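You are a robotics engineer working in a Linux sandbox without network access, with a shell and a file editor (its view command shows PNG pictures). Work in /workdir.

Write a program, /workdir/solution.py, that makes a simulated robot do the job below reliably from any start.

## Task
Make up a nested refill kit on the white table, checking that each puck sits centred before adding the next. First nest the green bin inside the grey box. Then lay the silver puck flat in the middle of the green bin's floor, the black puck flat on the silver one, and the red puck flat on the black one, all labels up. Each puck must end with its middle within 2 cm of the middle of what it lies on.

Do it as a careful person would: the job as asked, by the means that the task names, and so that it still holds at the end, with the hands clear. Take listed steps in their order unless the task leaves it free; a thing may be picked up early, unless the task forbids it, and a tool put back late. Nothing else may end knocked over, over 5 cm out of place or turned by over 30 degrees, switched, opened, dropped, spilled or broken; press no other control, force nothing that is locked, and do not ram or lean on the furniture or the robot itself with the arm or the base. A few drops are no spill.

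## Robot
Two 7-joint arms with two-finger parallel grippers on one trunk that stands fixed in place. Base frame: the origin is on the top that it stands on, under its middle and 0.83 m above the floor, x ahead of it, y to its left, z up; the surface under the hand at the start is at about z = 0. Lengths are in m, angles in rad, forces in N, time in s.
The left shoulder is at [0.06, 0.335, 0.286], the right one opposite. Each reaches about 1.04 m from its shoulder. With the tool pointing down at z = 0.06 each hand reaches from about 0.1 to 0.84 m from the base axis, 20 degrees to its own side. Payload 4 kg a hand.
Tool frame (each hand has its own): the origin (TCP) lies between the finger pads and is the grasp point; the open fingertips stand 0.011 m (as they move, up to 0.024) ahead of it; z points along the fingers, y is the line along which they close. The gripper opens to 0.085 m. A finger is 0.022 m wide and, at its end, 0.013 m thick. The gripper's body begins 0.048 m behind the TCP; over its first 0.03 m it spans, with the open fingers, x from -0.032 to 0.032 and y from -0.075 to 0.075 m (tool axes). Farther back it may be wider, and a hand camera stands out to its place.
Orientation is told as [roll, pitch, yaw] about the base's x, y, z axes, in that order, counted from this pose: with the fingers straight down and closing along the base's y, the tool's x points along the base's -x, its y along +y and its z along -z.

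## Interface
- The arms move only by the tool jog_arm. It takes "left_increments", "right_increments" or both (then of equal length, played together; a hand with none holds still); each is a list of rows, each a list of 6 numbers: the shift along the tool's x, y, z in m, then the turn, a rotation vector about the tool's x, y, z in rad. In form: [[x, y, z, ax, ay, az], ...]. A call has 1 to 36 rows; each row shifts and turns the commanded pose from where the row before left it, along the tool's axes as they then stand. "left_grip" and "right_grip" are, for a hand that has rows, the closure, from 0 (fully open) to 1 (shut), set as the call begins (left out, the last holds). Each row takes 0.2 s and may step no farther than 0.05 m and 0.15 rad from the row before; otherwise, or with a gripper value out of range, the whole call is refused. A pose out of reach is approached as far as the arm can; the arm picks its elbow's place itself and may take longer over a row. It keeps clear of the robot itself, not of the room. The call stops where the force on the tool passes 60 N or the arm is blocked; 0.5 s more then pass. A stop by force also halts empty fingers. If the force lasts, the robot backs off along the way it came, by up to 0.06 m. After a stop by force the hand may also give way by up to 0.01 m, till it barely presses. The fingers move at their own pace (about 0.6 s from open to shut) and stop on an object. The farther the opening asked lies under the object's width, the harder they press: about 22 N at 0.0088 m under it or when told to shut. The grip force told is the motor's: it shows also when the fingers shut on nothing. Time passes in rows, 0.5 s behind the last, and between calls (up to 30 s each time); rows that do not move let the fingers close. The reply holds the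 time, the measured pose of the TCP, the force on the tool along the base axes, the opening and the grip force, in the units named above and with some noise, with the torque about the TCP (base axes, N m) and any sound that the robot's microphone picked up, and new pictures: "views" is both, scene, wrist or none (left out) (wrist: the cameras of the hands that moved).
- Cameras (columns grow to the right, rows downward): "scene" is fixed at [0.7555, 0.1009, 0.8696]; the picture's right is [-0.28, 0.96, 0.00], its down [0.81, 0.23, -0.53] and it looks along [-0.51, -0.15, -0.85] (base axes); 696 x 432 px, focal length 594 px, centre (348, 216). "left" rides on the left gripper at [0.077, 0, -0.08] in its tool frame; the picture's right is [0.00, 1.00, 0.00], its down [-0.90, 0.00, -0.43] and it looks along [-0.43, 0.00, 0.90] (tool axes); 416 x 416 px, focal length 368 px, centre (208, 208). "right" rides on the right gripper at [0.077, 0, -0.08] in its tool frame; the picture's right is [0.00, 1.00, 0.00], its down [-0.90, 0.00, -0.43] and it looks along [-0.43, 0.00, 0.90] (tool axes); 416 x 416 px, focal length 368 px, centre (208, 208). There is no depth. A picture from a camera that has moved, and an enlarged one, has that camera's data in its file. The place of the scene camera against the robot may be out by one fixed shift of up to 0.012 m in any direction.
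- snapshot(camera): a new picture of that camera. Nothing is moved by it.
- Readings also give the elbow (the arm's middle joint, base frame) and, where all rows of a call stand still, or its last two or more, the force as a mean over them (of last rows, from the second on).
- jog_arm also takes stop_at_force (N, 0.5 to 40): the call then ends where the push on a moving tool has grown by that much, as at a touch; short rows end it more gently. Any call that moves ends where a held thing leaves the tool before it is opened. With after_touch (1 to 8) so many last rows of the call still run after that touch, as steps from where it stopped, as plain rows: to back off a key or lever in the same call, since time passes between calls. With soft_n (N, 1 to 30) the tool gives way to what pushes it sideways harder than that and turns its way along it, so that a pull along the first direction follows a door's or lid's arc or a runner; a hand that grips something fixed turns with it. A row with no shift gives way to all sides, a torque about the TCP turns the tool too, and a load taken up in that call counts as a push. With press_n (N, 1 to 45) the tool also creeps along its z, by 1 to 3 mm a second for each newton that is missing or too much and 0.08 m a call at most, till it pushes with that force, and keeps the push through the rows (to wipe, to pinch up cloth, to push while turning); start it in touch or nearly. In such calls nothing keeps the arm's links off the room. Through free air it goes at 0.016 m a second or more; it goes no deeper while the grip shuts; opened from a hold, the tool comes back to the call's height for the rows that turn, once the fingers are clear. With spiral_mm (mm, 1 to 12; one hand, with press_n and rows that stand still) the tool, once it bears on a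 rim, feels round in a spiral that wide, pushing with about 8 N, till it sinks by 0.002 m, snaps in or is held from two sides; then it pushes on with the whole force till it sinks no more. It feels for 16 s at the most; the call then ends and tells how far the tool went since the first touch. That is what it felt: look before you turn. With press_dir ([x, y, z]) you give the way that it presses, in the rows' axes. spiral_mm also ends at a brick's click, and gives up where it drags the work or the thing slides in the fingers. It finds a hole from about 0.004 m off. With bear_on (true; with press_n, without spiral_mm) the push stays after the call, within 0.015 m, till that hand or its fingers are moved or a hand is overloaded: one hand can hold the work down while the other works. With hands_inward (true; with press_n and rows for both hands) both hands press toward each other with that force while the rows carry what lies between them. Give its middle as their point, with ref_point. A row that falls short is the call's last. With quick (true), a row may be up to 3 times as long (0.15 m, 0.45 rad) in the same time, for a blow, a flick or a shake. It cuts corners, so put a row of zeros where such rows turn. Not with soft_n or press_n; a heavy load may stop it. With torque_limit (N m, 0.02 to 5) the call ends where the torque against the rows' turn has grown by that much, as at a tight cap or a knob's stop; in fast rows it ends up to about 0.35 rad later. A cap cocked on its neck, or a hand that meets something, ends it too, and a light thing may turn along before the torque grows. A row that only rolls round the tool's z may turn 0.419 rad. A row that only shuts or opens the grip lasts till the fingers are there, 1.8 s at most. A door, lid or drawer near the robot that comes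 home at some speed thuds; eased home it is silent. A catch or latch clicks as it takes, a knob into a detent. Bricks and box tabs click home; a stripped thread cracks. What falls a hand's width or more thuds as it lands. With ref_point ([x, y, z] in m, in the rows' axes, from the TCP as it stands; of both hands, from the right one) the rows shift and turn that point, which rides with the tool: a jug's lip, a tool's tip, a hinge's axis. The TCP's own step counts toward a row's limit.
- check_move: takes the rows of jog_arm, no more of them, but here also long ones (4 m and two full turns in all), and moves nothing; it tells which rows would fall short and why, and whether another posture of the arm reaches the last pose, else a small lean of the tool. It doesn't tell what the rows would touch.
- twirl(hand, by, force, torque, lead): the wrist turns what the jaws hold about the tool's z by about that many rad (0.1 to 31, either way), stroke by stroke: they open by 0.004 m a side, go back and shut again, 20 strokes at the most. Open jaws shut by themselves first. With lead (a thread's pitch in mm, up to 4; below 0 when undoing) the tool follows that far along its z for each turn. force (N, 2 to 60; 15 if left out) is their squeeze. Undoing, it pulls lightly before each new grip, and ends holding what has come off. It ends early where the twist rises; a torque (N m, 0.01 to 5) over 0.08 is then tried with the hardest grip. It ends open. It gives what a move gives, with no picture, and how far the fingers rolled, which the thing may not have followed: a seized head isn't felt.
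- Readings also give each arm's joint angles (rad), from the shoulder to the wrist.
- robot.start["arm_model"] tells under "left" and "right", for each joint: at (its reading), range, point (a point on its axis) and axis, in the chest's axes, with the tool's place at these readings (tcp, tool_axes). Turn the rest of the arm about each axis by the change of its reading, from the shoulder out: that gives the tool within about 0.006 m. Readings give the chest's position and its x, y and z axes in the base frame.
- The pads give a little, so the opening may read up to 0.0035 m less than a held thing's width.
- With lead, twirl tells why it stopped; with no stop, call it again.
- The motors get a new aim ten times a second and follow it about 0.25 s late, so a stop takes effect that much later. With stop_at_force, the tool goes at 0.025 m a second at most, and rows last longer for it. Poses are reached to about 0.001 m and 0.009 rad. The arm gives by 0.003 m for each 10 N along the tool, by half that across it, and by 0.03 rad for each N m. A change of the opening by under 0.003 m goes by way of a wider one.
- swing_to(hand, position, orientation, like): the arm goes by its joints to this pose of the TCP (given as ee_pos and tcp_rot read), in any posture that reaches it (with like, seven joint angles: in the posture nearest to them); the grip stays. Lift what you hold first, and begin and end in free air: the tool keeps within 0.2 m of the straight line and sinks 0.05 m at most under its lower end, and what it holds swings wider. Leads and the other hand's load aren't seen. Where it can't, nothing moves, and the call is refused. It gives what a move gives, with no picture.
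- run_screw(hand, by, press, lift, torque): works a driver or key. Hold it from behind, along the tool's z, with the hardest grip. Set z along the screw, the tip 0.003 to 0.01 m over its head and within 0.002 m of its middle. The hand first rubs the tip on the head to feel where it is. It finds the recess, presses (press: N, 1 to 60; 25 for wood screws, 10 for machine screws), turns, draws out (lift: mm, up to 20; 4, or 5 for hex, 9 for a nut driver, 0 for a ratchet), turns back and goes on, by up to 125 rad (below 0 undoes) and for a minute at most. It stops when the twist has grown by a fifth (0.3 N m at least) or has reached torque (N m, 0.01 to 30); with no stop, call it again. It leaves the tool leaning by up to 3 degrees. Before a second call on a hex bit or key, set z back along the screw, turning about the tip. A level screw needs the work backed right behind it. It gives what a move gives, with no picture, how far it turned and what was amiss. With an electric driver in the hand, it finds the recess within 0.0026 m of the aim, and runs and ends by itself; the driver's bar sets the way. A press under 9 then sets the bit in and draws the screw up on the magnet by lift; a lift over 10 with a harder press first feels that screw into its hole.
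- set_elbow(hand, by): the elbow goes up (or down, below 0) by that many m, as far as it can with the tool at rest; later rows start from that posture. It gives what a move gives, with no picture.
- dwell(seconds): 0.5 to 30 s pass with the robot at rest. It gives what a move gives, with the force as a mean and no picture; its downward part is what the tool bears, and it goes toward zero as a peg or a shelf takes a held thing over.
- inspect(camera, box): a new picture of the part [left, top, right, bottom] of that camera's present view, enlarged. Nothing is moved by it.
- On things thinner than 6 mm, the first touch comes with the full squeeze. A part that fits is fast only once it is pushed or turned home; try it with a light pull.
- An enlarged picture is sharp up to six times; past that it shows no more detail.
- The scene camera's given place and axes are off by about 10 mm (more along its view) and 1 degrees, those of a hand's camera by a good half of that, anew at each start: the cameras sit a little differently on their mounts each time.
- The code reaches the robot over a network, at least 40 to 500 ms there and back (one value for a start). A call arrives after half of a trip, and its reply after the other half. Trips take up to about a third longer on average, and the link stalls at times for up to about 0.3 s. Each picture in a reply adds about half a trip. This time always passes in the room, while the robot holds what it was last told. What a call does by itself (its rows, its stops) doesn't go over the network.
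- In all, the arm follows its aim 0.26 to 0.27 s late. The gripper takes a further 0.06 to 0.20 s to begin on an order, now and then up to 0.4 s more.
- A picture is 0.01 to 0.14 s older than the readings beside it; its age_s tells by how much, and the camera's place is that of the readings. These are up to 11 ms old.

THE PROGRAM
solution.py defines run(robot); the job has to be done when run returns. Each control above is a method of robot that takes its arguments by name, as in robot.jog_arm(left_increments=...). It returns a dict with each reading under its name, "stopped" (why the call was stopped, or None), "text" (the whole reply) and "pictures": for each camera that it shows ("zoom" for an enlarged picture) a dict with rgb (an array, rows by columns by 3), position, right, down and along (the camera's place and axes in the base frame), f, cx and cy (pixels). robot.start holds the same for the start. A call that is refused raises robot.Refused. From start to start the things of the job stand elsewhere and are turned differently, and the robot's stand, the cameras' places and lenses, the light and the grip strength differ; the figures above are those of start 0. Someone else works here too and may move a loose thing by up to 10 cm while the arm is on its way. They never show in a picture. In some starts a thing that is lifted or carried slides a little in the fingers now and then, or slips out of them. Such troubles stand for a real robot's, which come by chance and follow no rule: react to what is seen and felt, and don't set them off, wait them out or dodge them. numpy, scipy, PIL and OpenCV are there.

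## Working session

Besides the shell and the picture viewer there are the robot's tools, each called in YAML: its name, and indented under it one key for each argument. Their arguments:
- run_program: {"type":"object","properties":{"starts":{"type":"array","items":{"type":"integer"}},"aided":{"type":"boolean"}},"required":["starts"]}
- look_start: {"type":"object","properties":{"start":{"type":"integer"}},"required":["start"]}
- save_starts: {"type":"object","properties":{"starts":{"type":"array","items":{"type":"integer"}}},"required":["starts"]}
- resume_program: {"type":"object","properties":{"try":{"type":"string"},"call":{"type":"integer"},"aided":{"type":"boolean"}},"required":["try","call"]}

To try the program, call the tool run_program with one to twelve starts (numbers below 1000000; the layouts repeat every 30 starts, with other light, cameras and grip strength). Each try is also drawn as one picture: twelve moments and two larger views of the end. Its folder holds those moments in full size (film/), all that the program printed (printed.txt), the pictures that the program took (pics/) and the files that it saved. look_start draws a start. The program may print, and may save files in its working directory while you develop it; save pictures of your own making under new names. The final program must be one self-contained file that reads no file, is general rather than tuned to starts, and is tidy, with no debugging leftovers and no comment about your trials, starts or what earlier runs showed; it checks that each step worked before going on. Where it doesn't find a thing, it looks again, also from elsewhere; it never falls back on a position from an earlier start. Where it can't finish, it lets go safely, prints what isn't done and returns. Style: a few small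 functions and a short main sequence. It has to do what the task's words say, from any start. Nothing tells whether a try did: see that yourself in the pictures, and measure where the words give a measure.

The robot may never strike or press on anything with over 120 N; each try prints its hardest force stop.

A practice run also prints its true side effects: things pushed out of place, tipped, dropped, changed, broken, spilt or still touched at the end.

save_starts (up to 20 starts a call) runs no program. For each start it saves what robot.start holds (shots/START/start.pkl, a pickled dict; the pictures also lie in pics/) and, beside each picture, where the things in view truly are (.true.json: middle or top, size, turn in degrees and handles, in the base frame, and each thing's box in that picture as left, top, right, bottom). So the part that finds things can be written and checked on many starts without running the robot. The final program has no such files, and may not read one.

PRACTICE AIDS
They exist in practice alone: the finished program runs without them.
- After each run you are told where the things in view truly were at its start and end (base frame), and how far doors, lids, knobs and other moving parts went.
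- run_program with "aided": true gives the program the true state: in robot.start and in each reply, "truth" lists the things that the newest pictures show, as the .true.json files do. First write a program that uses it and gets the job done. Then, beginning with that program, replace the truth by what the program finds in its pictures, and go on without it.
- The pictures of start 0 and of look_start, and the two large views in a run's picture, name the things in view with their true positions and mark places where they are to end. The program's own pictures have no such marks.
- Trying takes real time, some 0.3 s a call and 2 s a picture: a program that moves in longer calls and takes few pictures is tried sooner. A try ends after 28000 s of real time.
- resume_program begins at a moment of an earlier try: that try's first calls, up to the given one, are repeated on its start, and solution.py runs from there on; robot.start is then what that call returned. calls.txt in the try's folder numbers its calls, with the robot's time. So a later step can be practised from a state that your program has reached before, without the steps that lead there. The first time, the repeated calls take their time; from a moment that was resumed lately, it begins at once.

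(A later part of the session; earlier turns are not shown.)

```bash
cd /workdir; cat src/d_find.py
```

```text
# ---------------------------------------------------------------- finding things

Sighting = namedtuple("Sighting", "frame merit")  # from a merit of 1 on it is believed
TRUST = 0.7  # added to the merit where the thing is known to be


def strayed(frames, known):
    """A slight preference for the known pose, to settle what a part view leaves open."""
    return np.minimum(unlike(frames, known), 0.05)


def fit_silhouette(view, parts, colour, hidden, z, known):
    """The pose in which the parts cover this colour and little else, how well they do, and their share in view."""
    colour = colour * ~hidden
    weights, mass = np.float32(2 * colour - ~hidden), cv2.blur(colour, (41, 41))
    spots = view.places(z + parts[0][:, 2].max() / 2, 0.01, mass > 0.2)
    spots = peaks(lambda frames: view.sample(mass, frames, np.zeros((1, 3)))[:, 0], spots, 2, 0.12)
    if not len(spots):
        return None, 0, 0
    seeds = np.concatenate([grid(*spot[:2, 3], z, np.radians(np.arange(0, 360, 30)), 0) for spot in spots])
    if known is not NOWHERE:
        seeds = np.concatenate([seeds, [pose(*known[:2, 3], z, heading(known))]])

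    def score(frames, _):
        sums = [cv2.mean(weights, mask)[0] * cv2.countNonZero(mask) for mask in view.silhouettes(frames, parts)]
        return np.array(sums) / colour.sum() - 0.2 * strayed(frames, known)

    rough = climb(score, seeds, 0.016, level_moves, 0.005)[0]
    best = climb(score, np.concatenate([rough[:3], rough[0] @ swivels(0.02)]), 0.004, level_moves)[0][0]
    mask = view.mask(best, parts) & ~hidden
    blobs, _ = ndimage.label(ndimage.binary_fill_holes(colour > 0.5) & ~hidden)
    blob = np.isin(blobs, blobs[mask]) & (blobs > 0)
    return best, np.sum(mask & blob) / (np.sum(mask | blob) + 1), mask.sum() / (view.mask(best, parts, 400).sum() + 1)


def inside(frame, box, margin=0.0):
    return np.all(np.abs((np.linalg.inv(box) @ frame)[..., :2, 3]) < np.add((0.07, 0.1), margin), -1)


def find_bin(view, things):
    green, hidden, known, box = view.tint(1, 0.08), view.hidden, things["bin"], things["box"]
    nested = known is not NOWHERE and inside(known, box)
    if nested:
        eye = (np.linalg.inv(box) @ view.frame)[:2, 3]
        near_walls = [middle + block(*[(-1, 1)] * 3) * half
                      for middle, half in WALLS["box"] if (eye - middle[:2]) @ middle[:2] > 0]
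        hidden = hidden | (view.mask(box, near_walls) & (green < 0.5)) if near_walls else hidden
    frame, purity, share = fit_silhouette(view, BIN_PARTS, green, hidden, BOX_FLOOR * nested, known)
    if frame is not None:
        frame[2, 3] = BOX_FLOOR * inside(frame, box)
    return Sighting(frame, 20 * (purity - 0.8) * share)


def find_binder(view, things):
    blue = cv2.morphologyEx(np.uint8((view.tint(2, 0.02) > 0.5) & ~view.hidden), cv2.MORPH_OPEN, np.ones((5, 5)))
    blobs, hull = ndimage.label(cv2.dilate(blue, np.ones((31, 31))))[0] * blue, np.zeros(blue.shape, np.float32)
    if blobs.any():
        largest = np.uint8(blobs == np.bincount(blobs[blobs > 0]).argmax())
        cv2.fillConvexPoly(hull, cv2.convexHull(cv2.findNonZero(largest)), 1)
    frame, purity, share = fit_silhouette(view, BINDER_PARTS, hull, view.hidden, 0, NOWHERE)
    return Sighting(frame, 400 * (purity - 0.85) * share)


def find_box(view, things):
    covered = cv2.dilate(np.uint8(view.hidden | (view.tint(1, 0.08) + view.tint(2, 0.1) > 0.5)), np.ones((5, 5)))
    image, known = np.where(covered, np.nan, np.minimum(view.shade, view.table_shade - 0.1)), things["box"]
    spots = raised(view.places(0.03, 0.015, ~view.hidden), -0.03)
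    if known is not NOWHERE:
        spots = np.concatenate([spots, known @ grid(*[np.linspace(-0.105, 0.105, 15)] * 2, 0, 0, 0)])

    def score(frames, reach=0.01):
        return match(view, image, BOX_EDGES, darker, frames, max(reach, 0.002))[0] - strayed(frames, known) + 1

    seeds = (spots[:, None] @ pose(yaw=np.radians(np.arange(-90, 90, 15)))).reshape(-1, 4, 4)
    frames, _ = climb(score, peaks(score, seeds, 30, 0.001), 0.008, level_moves)
    if not len(frames):
        return Sighting(None, 0)
    (found,), (visible,), _ = np.add(match(view, image, BOX_EDGES, darker, frames[:1], 0.01), match(
        view, np.where(covered[..., None], np.nan, view.colour), BOX_EDGES, different, frames[:1], 0.002))
    return Sighting(frames[0], (found - 0.3 * visible) / 0.34)


def flattened(patches, points=FACE):
    """Samples of a puck's face, relative to their mean and without their slope."""
    plane = np.float32(np.linalg.qr(points)[0])
    return (patches - patches @ plane @ plane.T) / (patches.mean(-1, keepdims=True) + 10)


def printed(view, frame):
    """Whether the middle of a flat puck's upper face shows any print."""
    core = disc(0.0105)
    patch = view.sample(view.paper, pose(*frame[:3, 3])[None], core, cv2.BORDER_REPLICATE)
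    return flattened(patch, core).std() * patch.mean() > 4.5


def yellowish(view, frame):
    """Whether a puck's face in this pose shows yellow: hand tools have some, the pucks none."""
    red, green, blue = view.sample(view.rgb, frame[None], FACE, cv2.BORDER_REPLICATE)[0].T
    return np.mean((green > 1.4 * blue + 15) & (red > green)) > 0.03


def label_patterns():
    """The labelled face (paper with a code square over a line of text), turned all ways, on dark to bright bodies."""
    x, y, _ = np.moveaxis(place(pose(yaw=TURNS), FACE), -1, 0)

    def patch(middle, wide, high):
        return special.ndtr((wide - np.abs(x)) / 0.0014) * special.ndtr((high - np.abs(y - middle)) / 0.0014)

    paper, ink = patch(0, 0.0092, 0.0123), 0.38 * patch(0.0037, 0.0046, 0.0047) + 0.3 * patch(-0.0077, 0.0072, 0.0025)
    looks = [(1, body) for body in (0.1, 0.3, 0.5, 0.7, 0.85, 1, 1.2)] + [(0.55, body) for body in (0.9, 1, 1.1)]
    faces = np.concatenate([paper - dark * ink + body * (1 - paper) for dark, body in looks])
    return np.float32(flattened(200 * faces))


LABELS = label_patterns()


def label_likeness(view, frames):
    patches = view.sample(view.paper, frames, FACE, cv2.BORDER_REPLICATE)
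    flat = flattened(patches)
    likeness = 2 * flat @ LABELS.T / (np.sum(flat ** 2, 1)[:, None] + np.sum(LABELS ** 2, 1))
    return likeness.max(1) * np.minimum(patches.max(1) / 150, 1)


def puck_outline(view, frames, reach):
    return sum(edge_share(view, PUCK_EDGES, frames, max(reach, 0.0007), rule) for rule in (different, crisp))


def centred(view, frame):
    """A labelled puck's pose with more weight on its outline, since a shadow or a glare on the label misleads."""
    def score(frames, reach=0.002):
        return label_likeness(view, frames) + 0.75 * puck_outline(view, frames, reach)

    seeds = frame @ grid(*[np.linspace(-0.012, 0.012, 9)] * 2, 0, 0, 0)
    return climb(score, np.r_[[frame], peaks(score, seeds, 6, 0.001)], 0.0012, slides, 0.0002)[0][0]


def puck_places(view, things, name, spacing, wanted):
    """Where this puck may lie flat, level by level: on the table, in the bin, and on the other pucks that are there."""
    table, span = view.places(PUCK_H / 2, spacing, wanted), np.arange(-0.04, 0.041, spacing)
    table[:, 2, 3] += BOX_FLOOR * inside(table, things["box"])
    others = sum(gap(things[puck], things["bin"]) < IN_BIN for puck in PUCKS if puck != name)
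    return [table[gap(table, things["bin"]) > IN_BIN]] + [
        things["bin"] @ grid(span, span, BIN_FLOOR + (level + 0.5) * PUCK_H, 0, 0) for level in range(others + 1)]


def labelled_pucks(view, things, name):
    """Sightings of pucks that lie label up."""
    busy = (cv2.morphologyEx(view.paper, cv2.MORPH_GRADIENT, view.square(0.016)) > 12) & ~view.hidden

    def score(frames, reach):
        return label_likeness(view, frames) + 0.4 * edge_share(view, PUCK_EDGES, frames, max(reach, 0.0007))

    levels = zip(puck_places(view, things, name, 0.0025, busy), (60, 10, 10, 10))
    seeds = [peaks(lambda frames: label_likeness(view, frames), places, count, 0.005) for places, count in levels]
    seeds += [things[puck][None] for puck in PUCKS if label_up(things[puck]) > 0]
    fits = zip(*climb(score, np.concatenate(seeds), 0.0012, slides, 0.0002))
    return [Sighting(frame, (value - 0.75) / 0.3) for frame, value in fits if printed(view, frame)]


def outlined_pucks(view, things, name, lost):
    """Sightings of pucks that lie flat or stand on edge, by their outline: at the known place, or anywhere if lost."""
    green, known = view.tint(1, 0.08), things[name]
    crowd = cv2.dilate(np.uint8(view.cluttered() & (green < 0.5) & ~view.hidden), view.square(0.004))
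    _, blobs, sizes, _ = cv2.connectedComponentsWithStats(crowd)
    bulky = crowd * (sizes[blobs, 2:4].max(-1) > 0.1 * view.scale)
    crowd = np.where(view.hidden, 0.5, crowd)

    def alone(frames):
        hollow = view.sample(green, pose(*frames[:, :3, 3].T), ring(0.008, 0.01), cv2.BORDER_REPLICATE).mean(1)
        return edge_share(view, PUCK_EDGES, frames, 0.004, bare_outside, crowd) - hollow

    def rough_score(frames):
        return edge_share(view, PUCK_EDGES, frames, 0.004) + alone(frames) - 0.5

    def score(frames, reach=0.002):
        return puck_outline(view, frames, reach) + alone(frames)

    def sighting(frame, value):
        doubtful = not label_up(frame) and bulky[view.mask(frame, [PUCK_CORNERS])].any()
        merit = min((value + alone(frame[None])[0] - 2) / (1.1 if doubtful else 0.66), 1.01)
        return Sighting(pose(*frame[:3, 3]) if label_up(frame) and printed(view, frame) else frame, merit)

    spots = [pose(*known[:2, 3], known[2, 3] - (0 if label_up(known) else PUCK_R - PUCK_H / 2))]
    if lost:
        busy = cv2.dilate(np.uint8(crowd > 0.5), view.square(0.026))
        for places, count in zip(puck_places(view, things, name, 0.004, busy), (8, 3, 1, 1)):
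            spots += list(peaks(rough_score, places, count, 0.015))
    span = np.linspace(-0.012, 0.012, 7)
    turns = np.arctan2(known[1, 2], known[0, 2]) + np.radians(np.arange(-80, 81, 20))
    flat, on_edge = grid(span, span, 0, 0, np.pi), grid(span, span, PUCK_R - PUCK_H / 2, turns, np.pi / 2)
    fits = []
    for offsets, moves in ((flat, slides), (on_edge, edge_moves)):
        seeds = np.concatenate([peaks(score, spot @ offsets, 3, 0.001) for spot in spots])
        fits += zip(*climb(score, seeds, 0.002, moves, 0.0002))
    return [sighting(*fit) for fit in sorted(fits, key=lambda fit: -fit[1])]


def colour_name(view, frame, things):
    """Which puck this is. In the bin a side shows green, but there it is known which of them was laid where."""
    side, up = ring(PUCK_R, 0), label_up(frame)
    side = side[np.argsort(side @ (np.linalg.inv(frame) @ view.frame)[:3, 3])[-5:]]
    top, side = (np.median(view.sample(view.rgb, frame[None], part, cv2.BORDER_REPLICATE)[0], 0)
                 for part in (ring(0.016, up * PUCK_H / 2) if up else side, side))
    if top[0] > 1.25 * top[1:].max() + 8:
        return "red"
    label = view.sample(view.paper, frame[None], FACE, cv2.BORDER_REPLICATE)
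    white = label.max() if up > 0 else np.exp(view.table_shade) - 25
    tone = (top + side).mean() / 2 / white
    if gap(frame, things["bin"]) < IN_BIN:
        tone = top.mean() / white + 0.12 * (expected(frame, things["silver"]) - expected(frame, things["black"]))
    return "black" if tone < 0.45 else "silver"


def expected(frame, known):
    """1 if a thing in this pose lies as it was known to, else 0."""
    return int(gap(frame, known) < 0.02 and abs((frame - known)[2, 3]) < 0.008 and label_up(frame) == label_up(known))


def find_puck(view, things, name, lost):
    """The best sighting of this puck that does not lie under a better one in the picture."""
    def trusted(sighting):
        return sighting.merit + TRUST * expected(sighting.frame, things[colour_name(view, sighting.frame, things)])

    def sightings():
        yield from sorted(labelled_pucks(view, things, name), key=lambda each: -each.merit - trusted(each))
        if lost or label_up(things[name]) < 1:
            yield from outlined_pucks(view, things, name, lost)

    taken = np.zeros_like(view.hidden)
    for sighting in (each for each in sightings() if trusted(each) > 1 and not yellowish(view, each.frame)):
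        mask = view.mask(sighting.frame, [PUCK_CORNERS])
        if colour_name(view, sighting.frame, things) == name and np.sum(mask & ~taken) > 0.5 * mask.sum():
            return sighting._replace(frame=centred(view, sighting.frame)) if label_up(sighting.frame) > 0 else sighting
        taken |= mask
    return Sighting(None, 0)


def find(view, things, name, lost=False):
    """A sighting of the thing; one at its known place needs less to be believed."""
    finders = {"box": find_box, "bin": find_bin, "binder": find_binder}
    frame, merit = finders[name](view, things) if name in finders else find_puck(view, things, name, lost)
    return Sighting(frame, 0 if frame is None else merit + TRUST * expected(frame, things[name]))


class Eyes:
    """The cameras, and a map of where the table is not bare."""

    def __init__(self, robot):
        self.robot, self.clutter = robot, np.ones(table_points(MAP_STEP).shape[:2])
        self.pad_views, self.shifts = {"left": [], "right": []}, {}

    def view(self, arm, load):
        if arm is None:
            return View(self.robot.snapshot(camera="scene")["pictures"]["scene"])
        picture = self.robot.snapshot(camera=arm.name)["pictures"][arm.name]
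        if len(self.pad_views[arm.name]) < 4 and not load:
            self.pad_views[arm.name].append((View(picture), arm.at, pad_edges(arm.width)))
            self.shifts[arm.name] = camera_shift(self.pad_views[arm.name])
        view = View(picture)
        view.frame[:3, 3] += arm.at[:3, :3] @ self.shifts[arm.name]
        view.hidden = view.mask(arm.at, finger_parts(arm.width))
        if load:
            parts = BIN_PARTS if load.name == "bin" else [1.15 * PUCK_CORNERS]
            view.hidden |= view.mask(arm.at @ np.linalg.inv(load.grasp), parts)
        elif arm.at[2, 3] > 0.14:
            cluttered = np.where(view.hidden, np.nan, view.cluttered())
            seen = view.sample(cluttered, pose(z=0.01)[None], table_points(MAP_STEP))
            self.clutter = np.where(np.isnan(seen), self.clutter, seen)
        return view

    def clutter_near(self, points, reach):
        """From 0 to 1, how much of the table around these points is not bare."""
        cells = np.moveaxis((points - table_points(MAP_STEP)[0, 0])[..., 1::-1] / MAP_STEP, -1, 0)
        return ndimage.map_coordinates(ndimage.gaussian_filter(self.clutter, reach / MAP_STEP), cells, order=1, cval=1)
```

```bash
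cd /workdir; cat src/e_job.py
```

```text
# ---------------------------------------------------------------- planning

Plan = namedtuple("Plan", "cost arm pick put grasp width")
Load = namedtuple("Load", "arm name grasp origin")
ASLANT = grid(0, 0, 0.25, TURNS, np.radians((0, 16))) @ DOWN @ pose(0.02)  # tool poses for a close look
STEEP = grid(0, 0, 0.3, TURNS, np.radians((16, 24))) @ DOWN @ pose(-0.077, 0, 0.08)  # the camera straight above


class Cell:
    """The robot and what it knows of the table."""

    def __init__(self, robot):
        self.robot, self.eyes = robot, Eyes(robot)
        self.arms = [Arm(robot, "left"), Arm(robot, "right")]
        self.things, self.unsure, self.laid = dict.fromkeys(THINGS, NOWHERE), set(), set()
        self.load, self.tried, self.troubles = None, [], Counter()

    def other(self, arm):
        return self.arms[arm is self.arms[0]]

    def solids(self, arm, without=None):
        """All that this arm has to keep off, with the other arm at rest."""
        other = self.other(arm)
        tool, points, _ = other.forward(other.inverse(lookout_pose(other, other.rest)[None])[0])
        chain = [other.base[:3, 3], *points[0, [1, 3, 5]], tool[0, :3, 3]]
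        links = [rod(*link) for link in zip(chain, chain[1:], (0.07, 0.08, 0.08, 0.11))]
        things = [solid for name in THINGS if name != without for solid in solids_of(name, self.things[name])]
        return MAST + links + things

    def look(self, arm, names, least_move=0.0, merits=None):
        """Take a picture (with no arm, by the scene camera) and note the things whose sightings beat the merits."""
        view, merits = self.eyes.view(arm, self.load), {} if merits is None else merits
        for name in names:
            frame, merit = find(view, self.things, name, name in self.unsure)
            if merit > merits.get(name, 1):
                merits[name], known = merit, self.things[name]
                if not expected(frame, known) or gap(frame, known) >= least_move:
                    self.note(name, frame)
        return merits

    def note(self, name, frame):
        """Keep a thing's pose; where the bin has moved, the pucks in it have gone along."""
        before = self.things[name]
        if name == "bin" and gap(before, frame) >= CLEAR_MOVE:
            for puck in PUCKS:
                if puck in self.laid and gap(self.things[puck], before) < 0.05:
                    self.things[puck] = frame @ np.linalg.inv(before) @ self.things[puck]
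        self.things[name] = frame
        self.unsure.discard(name)

    def doubt(self, name, why):
        self.unsure.add(name)
        return Trouble(f"the {name} {why}")


def attempt(action, cell, *arguments):
    """Run an action; tells whether it went without trouble."""
    try:
        action(cell, *arguments)
    except (Trouble, cell.robot.Refused) as trouble:
        print("Trouble:", trouble)
        cell.troubles[str(trouble)] += 1
        return False
    return True


def lookout_pose(arm, bearing):
    """High and close to the shoulder, the camera looking out."""
    return arm.base @ pose(yaw=bearing) @ pose(0.17, 0, HIGH + 0.03, 0.4 * arm.side) @ DOWN


def hovering(name, tool):
    return raised(tool, HANDLING[name].hover - tool[2, 3])


def puck_grasps(*pitches):
    """Tool poses on a flat puck, leaning about the closing line, the fingertips just off the ground."""
    pitches = np.radians(pitches)
    lean = np.abs(pitches)
    pinch = 0.003 + 0.002 * np.sin(lean)
    into = (PUCK_H / 2 + pinch - 0.0035 - 0.011 * np.sin(lean)) / np.cos(lean)
    return pose(z=pinch, pitch=pitches) @ pose(z=tip_reach(2 * PUCK_R) - np.maximum(into, 0.002)) @ DOWN


def bin_grasps():
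    """Tool poses on the bin's back wall and side walls."""
    walls = [(0.059, 0, np.pi / 2, 0.024), (0.004, 0.0498, 0, 0.012), (0.004, -0.0498, 0, 0.012)]
    return np.array([pose(x, y, BIN_H - 0.008, yaw + flip, pitch) @ pose(z=tip_reach(0.008) + 0.008 - depth) @ DOWN
                     for (x, y, yaw, depth), flip, pitch in product(walls, (0, np.pi), np.radians(LEANS))])


def reach_costs(cell, arm, name, tools, width):
    """Joint angles at these tool poses, and what speaks against each: little room, clutter, lean, turn, failure."""
    joints, cost = column_cost(arm, tools, width, cell.solids(arm, name), HANDLING[name].hover)
    balls = hand_balls(width)
    centres = place(tools, balls[:, :3])
    cost += 3 * np.max(cell.eyes.clutter_near(centres, 0.005) * (centres[..., 2] - balls[:, 3] < 0.036), -1)
    cost += 1.8 * np.arccos(np.clip(-tools[..., 2, 2], -1, 1)) ** 2 + 0.08 * np.abs(joints - arm.joints).max(-1)
    return joints, cost + sum(2.0 * (unlike(tools, tool) < 0.03) for tool in cell.tried)


def way(cell, arm, start, goal, name=None, grasp=None):
    """A path for the open hand, or for the hand that holds the named thing with this grasp."""
    balls = np.r_[hand_balls(HANDLING[name].release), load_balls(name, grasp)] if name else hand_balls(OPEN)
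    terms = balls, cell.solids(arm, name), FALL_COST if name else 1
    direct = route(arm, start, goal, *terms)
    return detour(arm, start, goal, *terms) if direct is None else direct


def carry_cost(cell, name, plan):
    """What it costs to carry the thing as high as this plan needs; infinite if one of its ways is barred."""
    arm, above = plan.arm, hovering(name, plan.pick)
    carry = way(cell, arm, above, hovering(name, plan.put), name, plan.grasp)
    if carry is None or (not lined_up(arm.aim, above) and way(cell, arm, arm.aim, above) is None):
        return np.inf
    return FALL_COST * (carry[:, 2, 3].max() - above[2, 3])


def best_plan(cell, name, grasps, goals, arms):
    """The cheapest choice of arm, grasp and goal for carrying the thing, or None."""
    frame, plans, puts = cell.things[name], [], goals[:, None] @ grasps
    picks = (frame @ pose(yaw=TURNS if name in PUCKS and label_up(frame) else [0]))[:, None] @ grasps
    thinner = (2 * PUCK_R - PUCK_H) * np.abs(grasps[0, 2, 1])  # where the fingers close on a puck's faces
    for arm in arms if len(goals) else ():
        put_joints, put_cost = reach_costs(cell, arm, name, puts, HANDLING[name].release)
        for narrower, width in enumerate(HANDLING[name].openings - thinner):
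            joints, cost = reach_costs(cell, arm, name, picks, width)
            cost += 0.4 * narrower + 6 * np.abs(grasps[:, 1, 3])
            total = cost[:, None] + put_cost + 0.08 * np.abs(joints[:, None] - put_joints).max(-1)
            for index in np.argsort(total, axis=None)[:5]:
                start, goal, grasp = np.unravel_index(index, total.shape)
                plans.append(Plan(total.flat[index], arm, picks[start, grasp], puts[goal, grasp], grasps[grasp], width))
    best, least = None, np.inf
    for plan in sorted(plans, key=lambda plan: plan.cost):
        cost = plan.cost + carry_cost(cell, name, plan) if plan.cost + 0.1 < least else np.inf
        if cost < least:
            best, least = plan, cost
    return best


def goals_of(cell, name):
    """The poses in which the thing lies as asked."""
    under = cell.things[BASES[name]]
    if name == "bin":
        return under @ grid(0, 0, BOX_FLOOR, (np.pi / 2, -np.pi / 2), 0)
    if name == "silver":
        return under @ grid(-STACK_SHIFT, 0, BIN_FLOOR + PUCK_H / 2, TURNS, 0)
    return raised(grid(*under[:3, 3], heading(cell.things["bin"]) + TURNS, 0), PUCK_H)


def free_spots(cell, name):
    """A few bare places near the thing, within easy reach of the arm that serves the box."""
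    def score(some):
        return 2 - gap(some, cell.things[name]) - 30 * cell.eyes.clutter_near(some[:, :3, 3], reach / 3)

    spots = grid(np.arange(0.12, 0.56, 0.02), np.arange(-0.45, 0.75, 0.02), 0.0, 0, 0)
    box, reach = cell.things["box"], 0.09 if name == "bin" else 0.06
    server = min(cell.arms, key=lambda arm: abs(gap(arm.base, box) - 0.42))
    room = np.min([distance(solid, spots[:, :3, 3] + (0, 0, 0.01)) for solid in cell.solids(server, name)], 0)
    spots = spots[(room > reach) & (np.abs(gap(spots, server.base) - 0.45) < 0.16) & (gap(spots, box) > 0.15)]
    return peaks(score, spots, 8, 0.05)


def moves_for(cell, name):
    """Ways to bring the thing on, the most direct first: grasps, and stopovers (None for where it belongs)."""
    def stopovers(z, pitch):
        return (spots[:, None] @ grid(0, 0, z, TURNS[::2], pitch)).reshape(-1, 4, 4)

    spots, flat = free_spots(cell, name), puck_grasps(*LEANS)
    if name == "bin":
        return [(bin_grasps(), None), (bin_grasps(), stopovers(0, 0))]
    if label_up(cell.things[name]) > 0:
        return [(flat, None), (flat, stopovers(PUCK_H / 2, 0))]
    on_edge, tipping = stopovers(PUCK_R, np.pi / 2), puck_grasps(-40)  # a puck is turned over by two quarter turns
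    if len(on_edge):
        costs = [reach_costs(cell, arm, name, on_edge @ tipping, HANDLING[name].openings[0])[1] for arm in cell.arms]
        on_edge = on_edge[np.min(costs, 0) < 2.5]
    if label_up(cell.things[name]) < 0:
        return [(DOWN @ puck_grasps(50), on_edge), (DOWN @ flat, stopovers(PUCK_H / 2, np.pi))]
    by_faces, by_rim = (pose(pitch=-np.pi / 2) @ grid(0, 0, z, (yaw, yaw + np.pi), 0)[:, None] @ flat
                        for z, yaw in ((0.006, np.pi / 2), (0, 0)))
    return [(tipping, stopovers(PUCK_H / 2, 0)), (np.concatenate(by_faces), on_edge), (np.concatenate(by_rim), on_edge)]


def sits(cell, name):
    """Whether the thing was set down and then seen to lie centred on what it belongs on."""
    if name not in cell.laid or cell.unsure & {name, BASES[name]}:
        return False
    frame, under = cell.things[name], cell.things[BASES[name]]
    if name == "bin":
        return inside(frame, under, (-0.04, -0.055))
    goal = goals_of(cell, name)[0]
    lies_flat = label_up(frame) > 0 and abs((frame - goal)[2, 3]) < 0.01
    return lies_flat and gap(frame, goal) < 0.011 and gap(frame, under) < 0.016


def in_box(cell, names):
    """Those of the things that are in the box or were lost near it, the highest first."""
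    box = cell.things["box"]
    names = [name for name in names if inside(cell.things[name], box, 0.1 * (name in cell.unsure))]
    return sorted(names, key=lambda name: -cell.things[name][2, 3])


def in_bin(cell, name):
    return name not in cell.unsure and gap(cell.things[name], cell.things["bin"]) < IN_BIN


def undone(cell):
    """The things from the first one on that does not sit."""
    return list(dropwhile(lambda name: sits(cell, name), BASES))


# ---------------------------------------------------------------- moving and searching

def lined_up(a, b):
    return gap(a, b) < 0.015 and np.abs(step(a, b)[3:]).max() < 0.25


def travel(cell, arm, goal):
    if lined_up(arm.aim, goal):
        arm.move(goal)
        return
    path = way(cell, arm, arm.aim, goal, *(cell.load[1:3] if cell.load else ()))
    if path is None:
        raise Trouble(f"there is no clear way for the {arm.name} hand")
    arm.jog(paced(path))
    arm.lift_elbow()


def go_to_lookout(cell, arm, bearing=None):
    goal = lookout_pose(arm, arm.rest if bearing is None else bearing)
    if arm.aim[2, 3] < HIGH - 0.01:
        x, y = (arm.aim - arm.base)[:2, 3]
        travel(cell, arm, raised(lookout_pose(arm, np.clip(np.arctan2(y, x), *arm.bearings)), -0.02))
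    if np.abs(step(arm.aim, goal)).max() > 0.01:
        arm.swing(goal)


def withdraw(cell):
    for arm in cell.arms:
        go_to_lookout(cell, arm)


def survey(cell):
    """Raise both hands, look over the whole table and keep the best sighting of each thing."""
    (left, right), merits = cell.arms, {}
    for arm in cell.arms:
        arm.jog(line(arm.aim, raised(arm.aim, HIGH + 0.01 - arm.aim[2, 3])), HANDLING["red"].openings[0])
    for arm, bearing in ((right, 0.7), (right, None), (left, -0.6), (left, 0.2), (left, None)):
        go_to_lookout(cell, arm, bearing)
        cell.look(arm, THINGS, merits=merits)


def cheapest(cell, tools, costs):
    """The arm and the tool pose of the least of these costs; the other arm gets out of the way."""
    arm = cell.arms[np.min(costs, 1).argmin()]
    go_to_lookout(cell, cell.other(arm))
    return arm, tools[np.min(costs, 0).argmin()]


def look_closely(cell, name, frame, viewpoints):
    """Look for the thing from one of these tool poses over this place."""
    tools = pose(*frame[:2, 3]) @ viewpoints
    costs = [reach_costs(cell, arm, "bin", tools, OPEN)[1] + gap(arm.aim, frame) for arm in cell.arms]
    if np.min(costs) < np.inf:
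        arm, tool = cheapest(cell, tools, costs)
        travel(cell, arm, tool)
        cell.look(arm, [name] if name in PUCKS else ("box", "bin"))


def far_cameras(cell, near):
    """Go from lookout to lookout, the nearest first, and yield the arm that is there; at last None, for the scene."""
    lookouts = [(arm, bearing) for arm in cell.arms for bearing in np.linspace(*arm.bearings, 6)]
    for arm, bearing in sorted(lookouts, key=lambda lookout: gap(lookout_pose(*lookout) @ pose(-0.17), near)):
        go_to_lookout(cell, cell.other(arm))
        go_to_lookout(cell, arm, bearing)
        yield arm
    withdraw(cell)
    yield None


def seen_from_afar(cell, arm, name):
    """Whether this camera shows the thing, and a close look bears that out."""
    last = cell.things[name]
    if cell.look(arm, [name]):
        cell.unsure.add(name)
        attempt(look_closely, cell, name, cell.things[name], ASLANT)
    if name in cell.unsure:
        cell.things[name] = last
    return name not in cell.unsure


def search(cell, name):
    """Look where the thing was, into the bin, and then over the whole table. Tells whether it was found."""
    last = cell.things[name]
    look_closely(cell, name, last, ASLANT)
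    if name in PUCKS and name in cell.unsure:
        look_closely(cell, name, cell.things["bin"], STEEP)
    return name not in cell.unsure or any(seen_from_afar(cell, arm, name) for arm in far_cameras(cell, last))


# ---------------------------------------------------------------- picking and placing

def has_moved(cell, arm, name, by=CLEAR_MOVE):
    """Look from a poor place: only a clear move of the thing is noted."""
    before = cell.things[name]
    cell.look(arm, [name], by)
    return cell.things[name] is not before


def approach(cell, arm, name, tool, aim, landmark):
    """Come down over the pose that aim() gives from its own look, till the landmark stays where it was seen."""
    for _ in range(5):
        travel(cell, arm, hovering(name, tool))
        tool = aim()
        if lined_up(hovering(name, tool), arm.aim):
            arm.move(raised(tool, LOW))
            if not landmark or not has_moved(cell, arm, landmark):
                return tool
    raise Trouble(f"the {arm.name} hand could not line up")


def holding(cell):
    low, high = HANDLING[cell.load.name].held
    return low < cell.load.arm.width < high


def check_hold(cell):
    if not holding(cell):
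        raise Trouble(f"the {cell.load.name} is not in the fingers")


def pick(cell, name, plan, replan):
    def aim():
        nonlocal plan
        if not cell.look(arm, [name]):
            cell.tried.append(plan.pick)
            raise cell.doubt(name, "is not where it was")
        plan = replan([arm]) if label_up(cell.things[name]) == side_up else None
        if not plan:
            raise Trouble(f"the {name} cannot be taken as planned")
        if abs(arm.width - plan.width) > 0.004:
            arm.grip(plan.width)
        return plan.pick

    arm, side_up = plan.arm, label_up(cell.things[name])
    tool = approach(cell, arm, name, plan.pick, aim, name)
    cell.tried.append(tool)
    if arm.move(tool, touch=TOUCH):
        if arm.at[2, 3] > tool[2, 3] + 0.006:
            raise cell.doubt(name, "is not clear for the fingers")
        arm.move(raised(arm.at, 0.002))
    if name == "bin" and has_moved(cell, arm, name):
        raise Trouble("the bin was moved")
    cell.load = Load(arm, name, plan.grasp, tool)
    cell.unsure.add(name)
    cell.laid.discard(name)
    arm.grip(0)
    check_hold(cell)
    arm.move(hovering(name, tool), stride=0.02)


def check_base(cell, arm, name):
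    """With the thing in hand, see where its base is now, and that all that was laid before still sits."""
    if name == "bin":
        has_moved(cell, arm, "box", 0.02)
    elif "bin" not in cell.look(arm, sorted({"bin", BASES[name]}), 0 if name == "silver" else CLEAR_MOVE):
        raise cell.doubt("bin", "is not where it was")
    elif undone(cell)[0] != name:
        raise cell.doubt(undone(cell)[0], "no longer sits")


def set_down(cell, stopovers):
    """Lower the load where it belongs, or on one of the stopovers, till it bears there, and let go."""
    def best_tool():
        check_hold(cell)
        tools = (goals_of(cell, name) if stopovers is None else stopovers) @ grasp
        cost = reach_costs(cell, arm, name, tools, HANDLING[name].release)[1]
        if cost.min() == np.inf:
            raise Trouble(f"there is no room to set the {name} down")
        return tools[cost.argmin()]

    def aim():
        if stopovers is None:
            check_base(cell, arm, name)
        return best_tool()

    arm, name, grasp, _ = cell.load
    tool = approach(cell, arm, name, best_tool(), aim, "bin" if name in PUCKS and stopovers is None else None)
    if not arm.move(raised(tool, -0.009), touch=TOUCH) or arm.at[2, 3] > tool[2, 3] + HANDLING[name].sag:
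        cell.tried.append(tool)
        raise cell.doubt(BASES[name], f"did not take the {name} at the right height")
    release(cell, tool)


def release(cell, tool):
    arm, name, grasp, _ = cell.load
    cell.things[name], cell.load = tool @ np.linalg.inv(grasp), None
    cell.laid.add(name)
    arm.grip(HANDLING[name].release)
    arm.move(hovering(name, arm.aim))
    cell.look(arm, [name])


def transfer(cell, name, aside=False):
    """Carry the thing to where it belongs, or else to a stopover on its way there. Tells whether a hand could."""
    def plan_for(arms):
        return best_plan(cell, name, grasps, goals_of(cell, name) if stopovers is None else stopovers, arms)

    for grasps, stopovers in moves_for(cell, name):
        plan = None if aside and stopovers is None else plan_for(cell.arms)
        if plan:
            go_to_lookout(cell, cell.other(plan.arm))
            pick(cell, name, plan, plan_for)
            set_down(cell, stopovers)
            cell.tried.clear()
            if name == "bin":
                cell.unsure.add("box")  # the bin may have nudged it
            return True
    return False


def stroke(frame, goal):
    """The level shift of fingertips that draw a puck toward the goal, and where from its middle they touch it."""
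    shift = (goal - frame)[:2, 3]
    shift *= 0.06 / max(np.linalg.norm(shift), 0.06)
    across, along = shift @ frame[:2, 1:3]
    if label_up(frame):
        return shift, (*np.clip(shift, -0.006, 0.006), PUCK_H / 2)
    if abs(across) > min(abs(along), 0.006):  # on its edge it rolls, half as far as the fingers go
        shift = np.clip(2 * across, -0.026, 0.026) * frame[:2, 1]
        return shift, (*-shift / 4, PUCK_R)
    return along * frame[:2, 2], (*np.clip(along, -0.006, 0.006) * frame[:2, 2], PUCK_R)


def drag(cell, name, goals):
    """Press the shut fingertips on a puck and draw it toward the nearest goal."""
    frame = cell.things[name]
    shift, touch = stroke(frame, min(goals, key=lambda goal: gap(goal, frame), default=frame))
    leans = LEANS if label_up(frame) else [0]
    tips = pose(pitch=np.radians(leans)) @ pose(-0.009 * np.sign(leans), 0, tip_reach(0)) @ DOWN
    tools = (grid(*frame[:3, 3] + touch, TURNS, 0)[:, None] @ tips).reshape(-1, 4, 4)
    costs = [reach_costs(cell, arm, name, np.array([tools, pose(*shift) @ tools]), 0)[1].sum(0) for arm in cell.arms]
    if np.min(costs) < np.inf and np.linalg.norm(shift) > 0.004:
        arm, tool = cheapest(cell, tools, costs)
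        travel(cell, arm, hovering(name, tool))
        arm.jog(line(arm.aim, raised(tool, LOW)), 0)
        cell.unsure |= {name, "bin"}
        if arm.move(raised(tool, -0.009), touch=TOUCH) and arm.at[2, 3] < tool[2, 3] + 0.008:
            arm.rub(shift, RUB)
            cell.things[name] = pose(*shift) @ frame
        arm.move(hovering(name, arm.aim))
        arm.grip(HANDLING[name].openings[0])


def unpack(cell, name):
    """If this is a puck in the box, lay aside another thing from there, the bin last. Tells whether that was done."""
    if name not in in_box(cell, PUCKS):
        return False
    others = [puck for puck in in_box(cell, PUCKS) if puck != name]
    if not others and not in_bin(cell, name):
        others = in_box(cell, ["bin"])
    return any(transfer(cell, other, aside=True) for other in others)


def make_room(cell, name):
    """Drag a puck that no hand can take into the open; in the bin, one to the stack's place, others to corners."""
    if not in_bin(cell, name):
        drag(cell, name, [cell.things["box"]] if in_box(cell, [name]) else free_spots(cell, name))
        return
    spot = goals_of(cell, "silver")[0]
    corners = cell.things["bin"] @ grid((-0.03, 0.032), (-0.027, 0.027), 0, 0, 0)
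    first, *others = sorted(in_box(cell, PUCKS) or [name], key=lambda puck: max(gap(cell.things[puck], spot), 0.02))
    for puck in others:
        if gap(cell.things[puck], cell.things[first]) > PUCK_R:
            drag(cell, puck, corners)
    drag(cell, first, [spot])


def put_back(cell):
    """Lower the load where it was taken, or where it is if that way is barred, and let go."""
    arm, name, _, origin = cell.load
    if not attempt(travel, cell, arm, hovering(name, origin)):
        attempt(travel, cell, arm, hovering(name, origin))
    tool = raised(arm.aim, (origin - arm.aim)[2, 3])
    arm.move(raised(tool, -0.06), touch=TOUCH)
    release(cell, tool)


def free_hands(cell):
    """After trouble: put back what is still held, and raise the open hands."""
    cell.robot.dwell(seconds=1.0)
    if cell.load:
        arm, name, _, origin = cell.load
        arm.grip(0)
        if holding(cell):
            put_back(cell)
        else:
            cell.load = None
            cell.things[name] = pose(*(arm.at - origin)[:2, 3]) @ cell.things[name]  # it fell under the hand
            arm.grip(HANDLING[name].release)
    for arm in cell.arms:
        if arm.aim[2, 3] < HANDLING["bin"].hover:
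            arm.move(hovering("bin", arm.aim))


# ---------------------------------------------------------------- the job

def find_again(cell, name):
    if not (search(cell, name) or unpack(cell, name)):
        raise cell.doubt(name, "cannot be found")


def bring_on(cell, name, aside=False):
    if not (transfer(cell, name, aside) or unpack(cell, name)):
        if name in PUCKS:
            make_room(cell, name)
        raise cell.doubt(name, "was out of the fingers' reach")


def next_step(cell):
    """Bring the first thing that does not sit one step on; a puck that lies in the box too early is laid aside."""
    name = undone(cell)[0]
    strays = in_box(cell, [puck for puck in PUCKS if puck in undone(cell)])
    missing = [needed for needed in (BASES[name], name, *strays) if needed in cell.unsure]
    if missing:
        find_again(cell, missing[0])
    elif set(strays) - {name}:
        bring_on(cell, strays[0], aside=True)
    else:
        bring_on(cell, name)


def report(cell):
    for name, base in BASES.items():
        if name in undone(cell):
            print(f"NOT DONE: the {name} does not sit on the {base}.")
        else:
            off = gap(cell.things[name], cell.things[base])
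            print(f"The {name} sits on the {base}, {1000 * off:.0f} mm off its middle.")


def run(robot):
    cell = Cell(robot)
    fine = any(attempt(survey, cell) for _ in range(3))
    cell.unsure = {name for name in BASES if cell.things[name] is NOWHERE} | {"box"}  # the box needs a close look
    for _ in range(MOST_STEPS):
        if undone(cell) and max(cell.troubles.values(), default=0) < PATIENCE:
            fine = attempt(next_step if fine else free_hands, cell)
    if not fine:
        attempt(free_hands, cell)
    attempt(withdraw, cell)
    report(cell)
```

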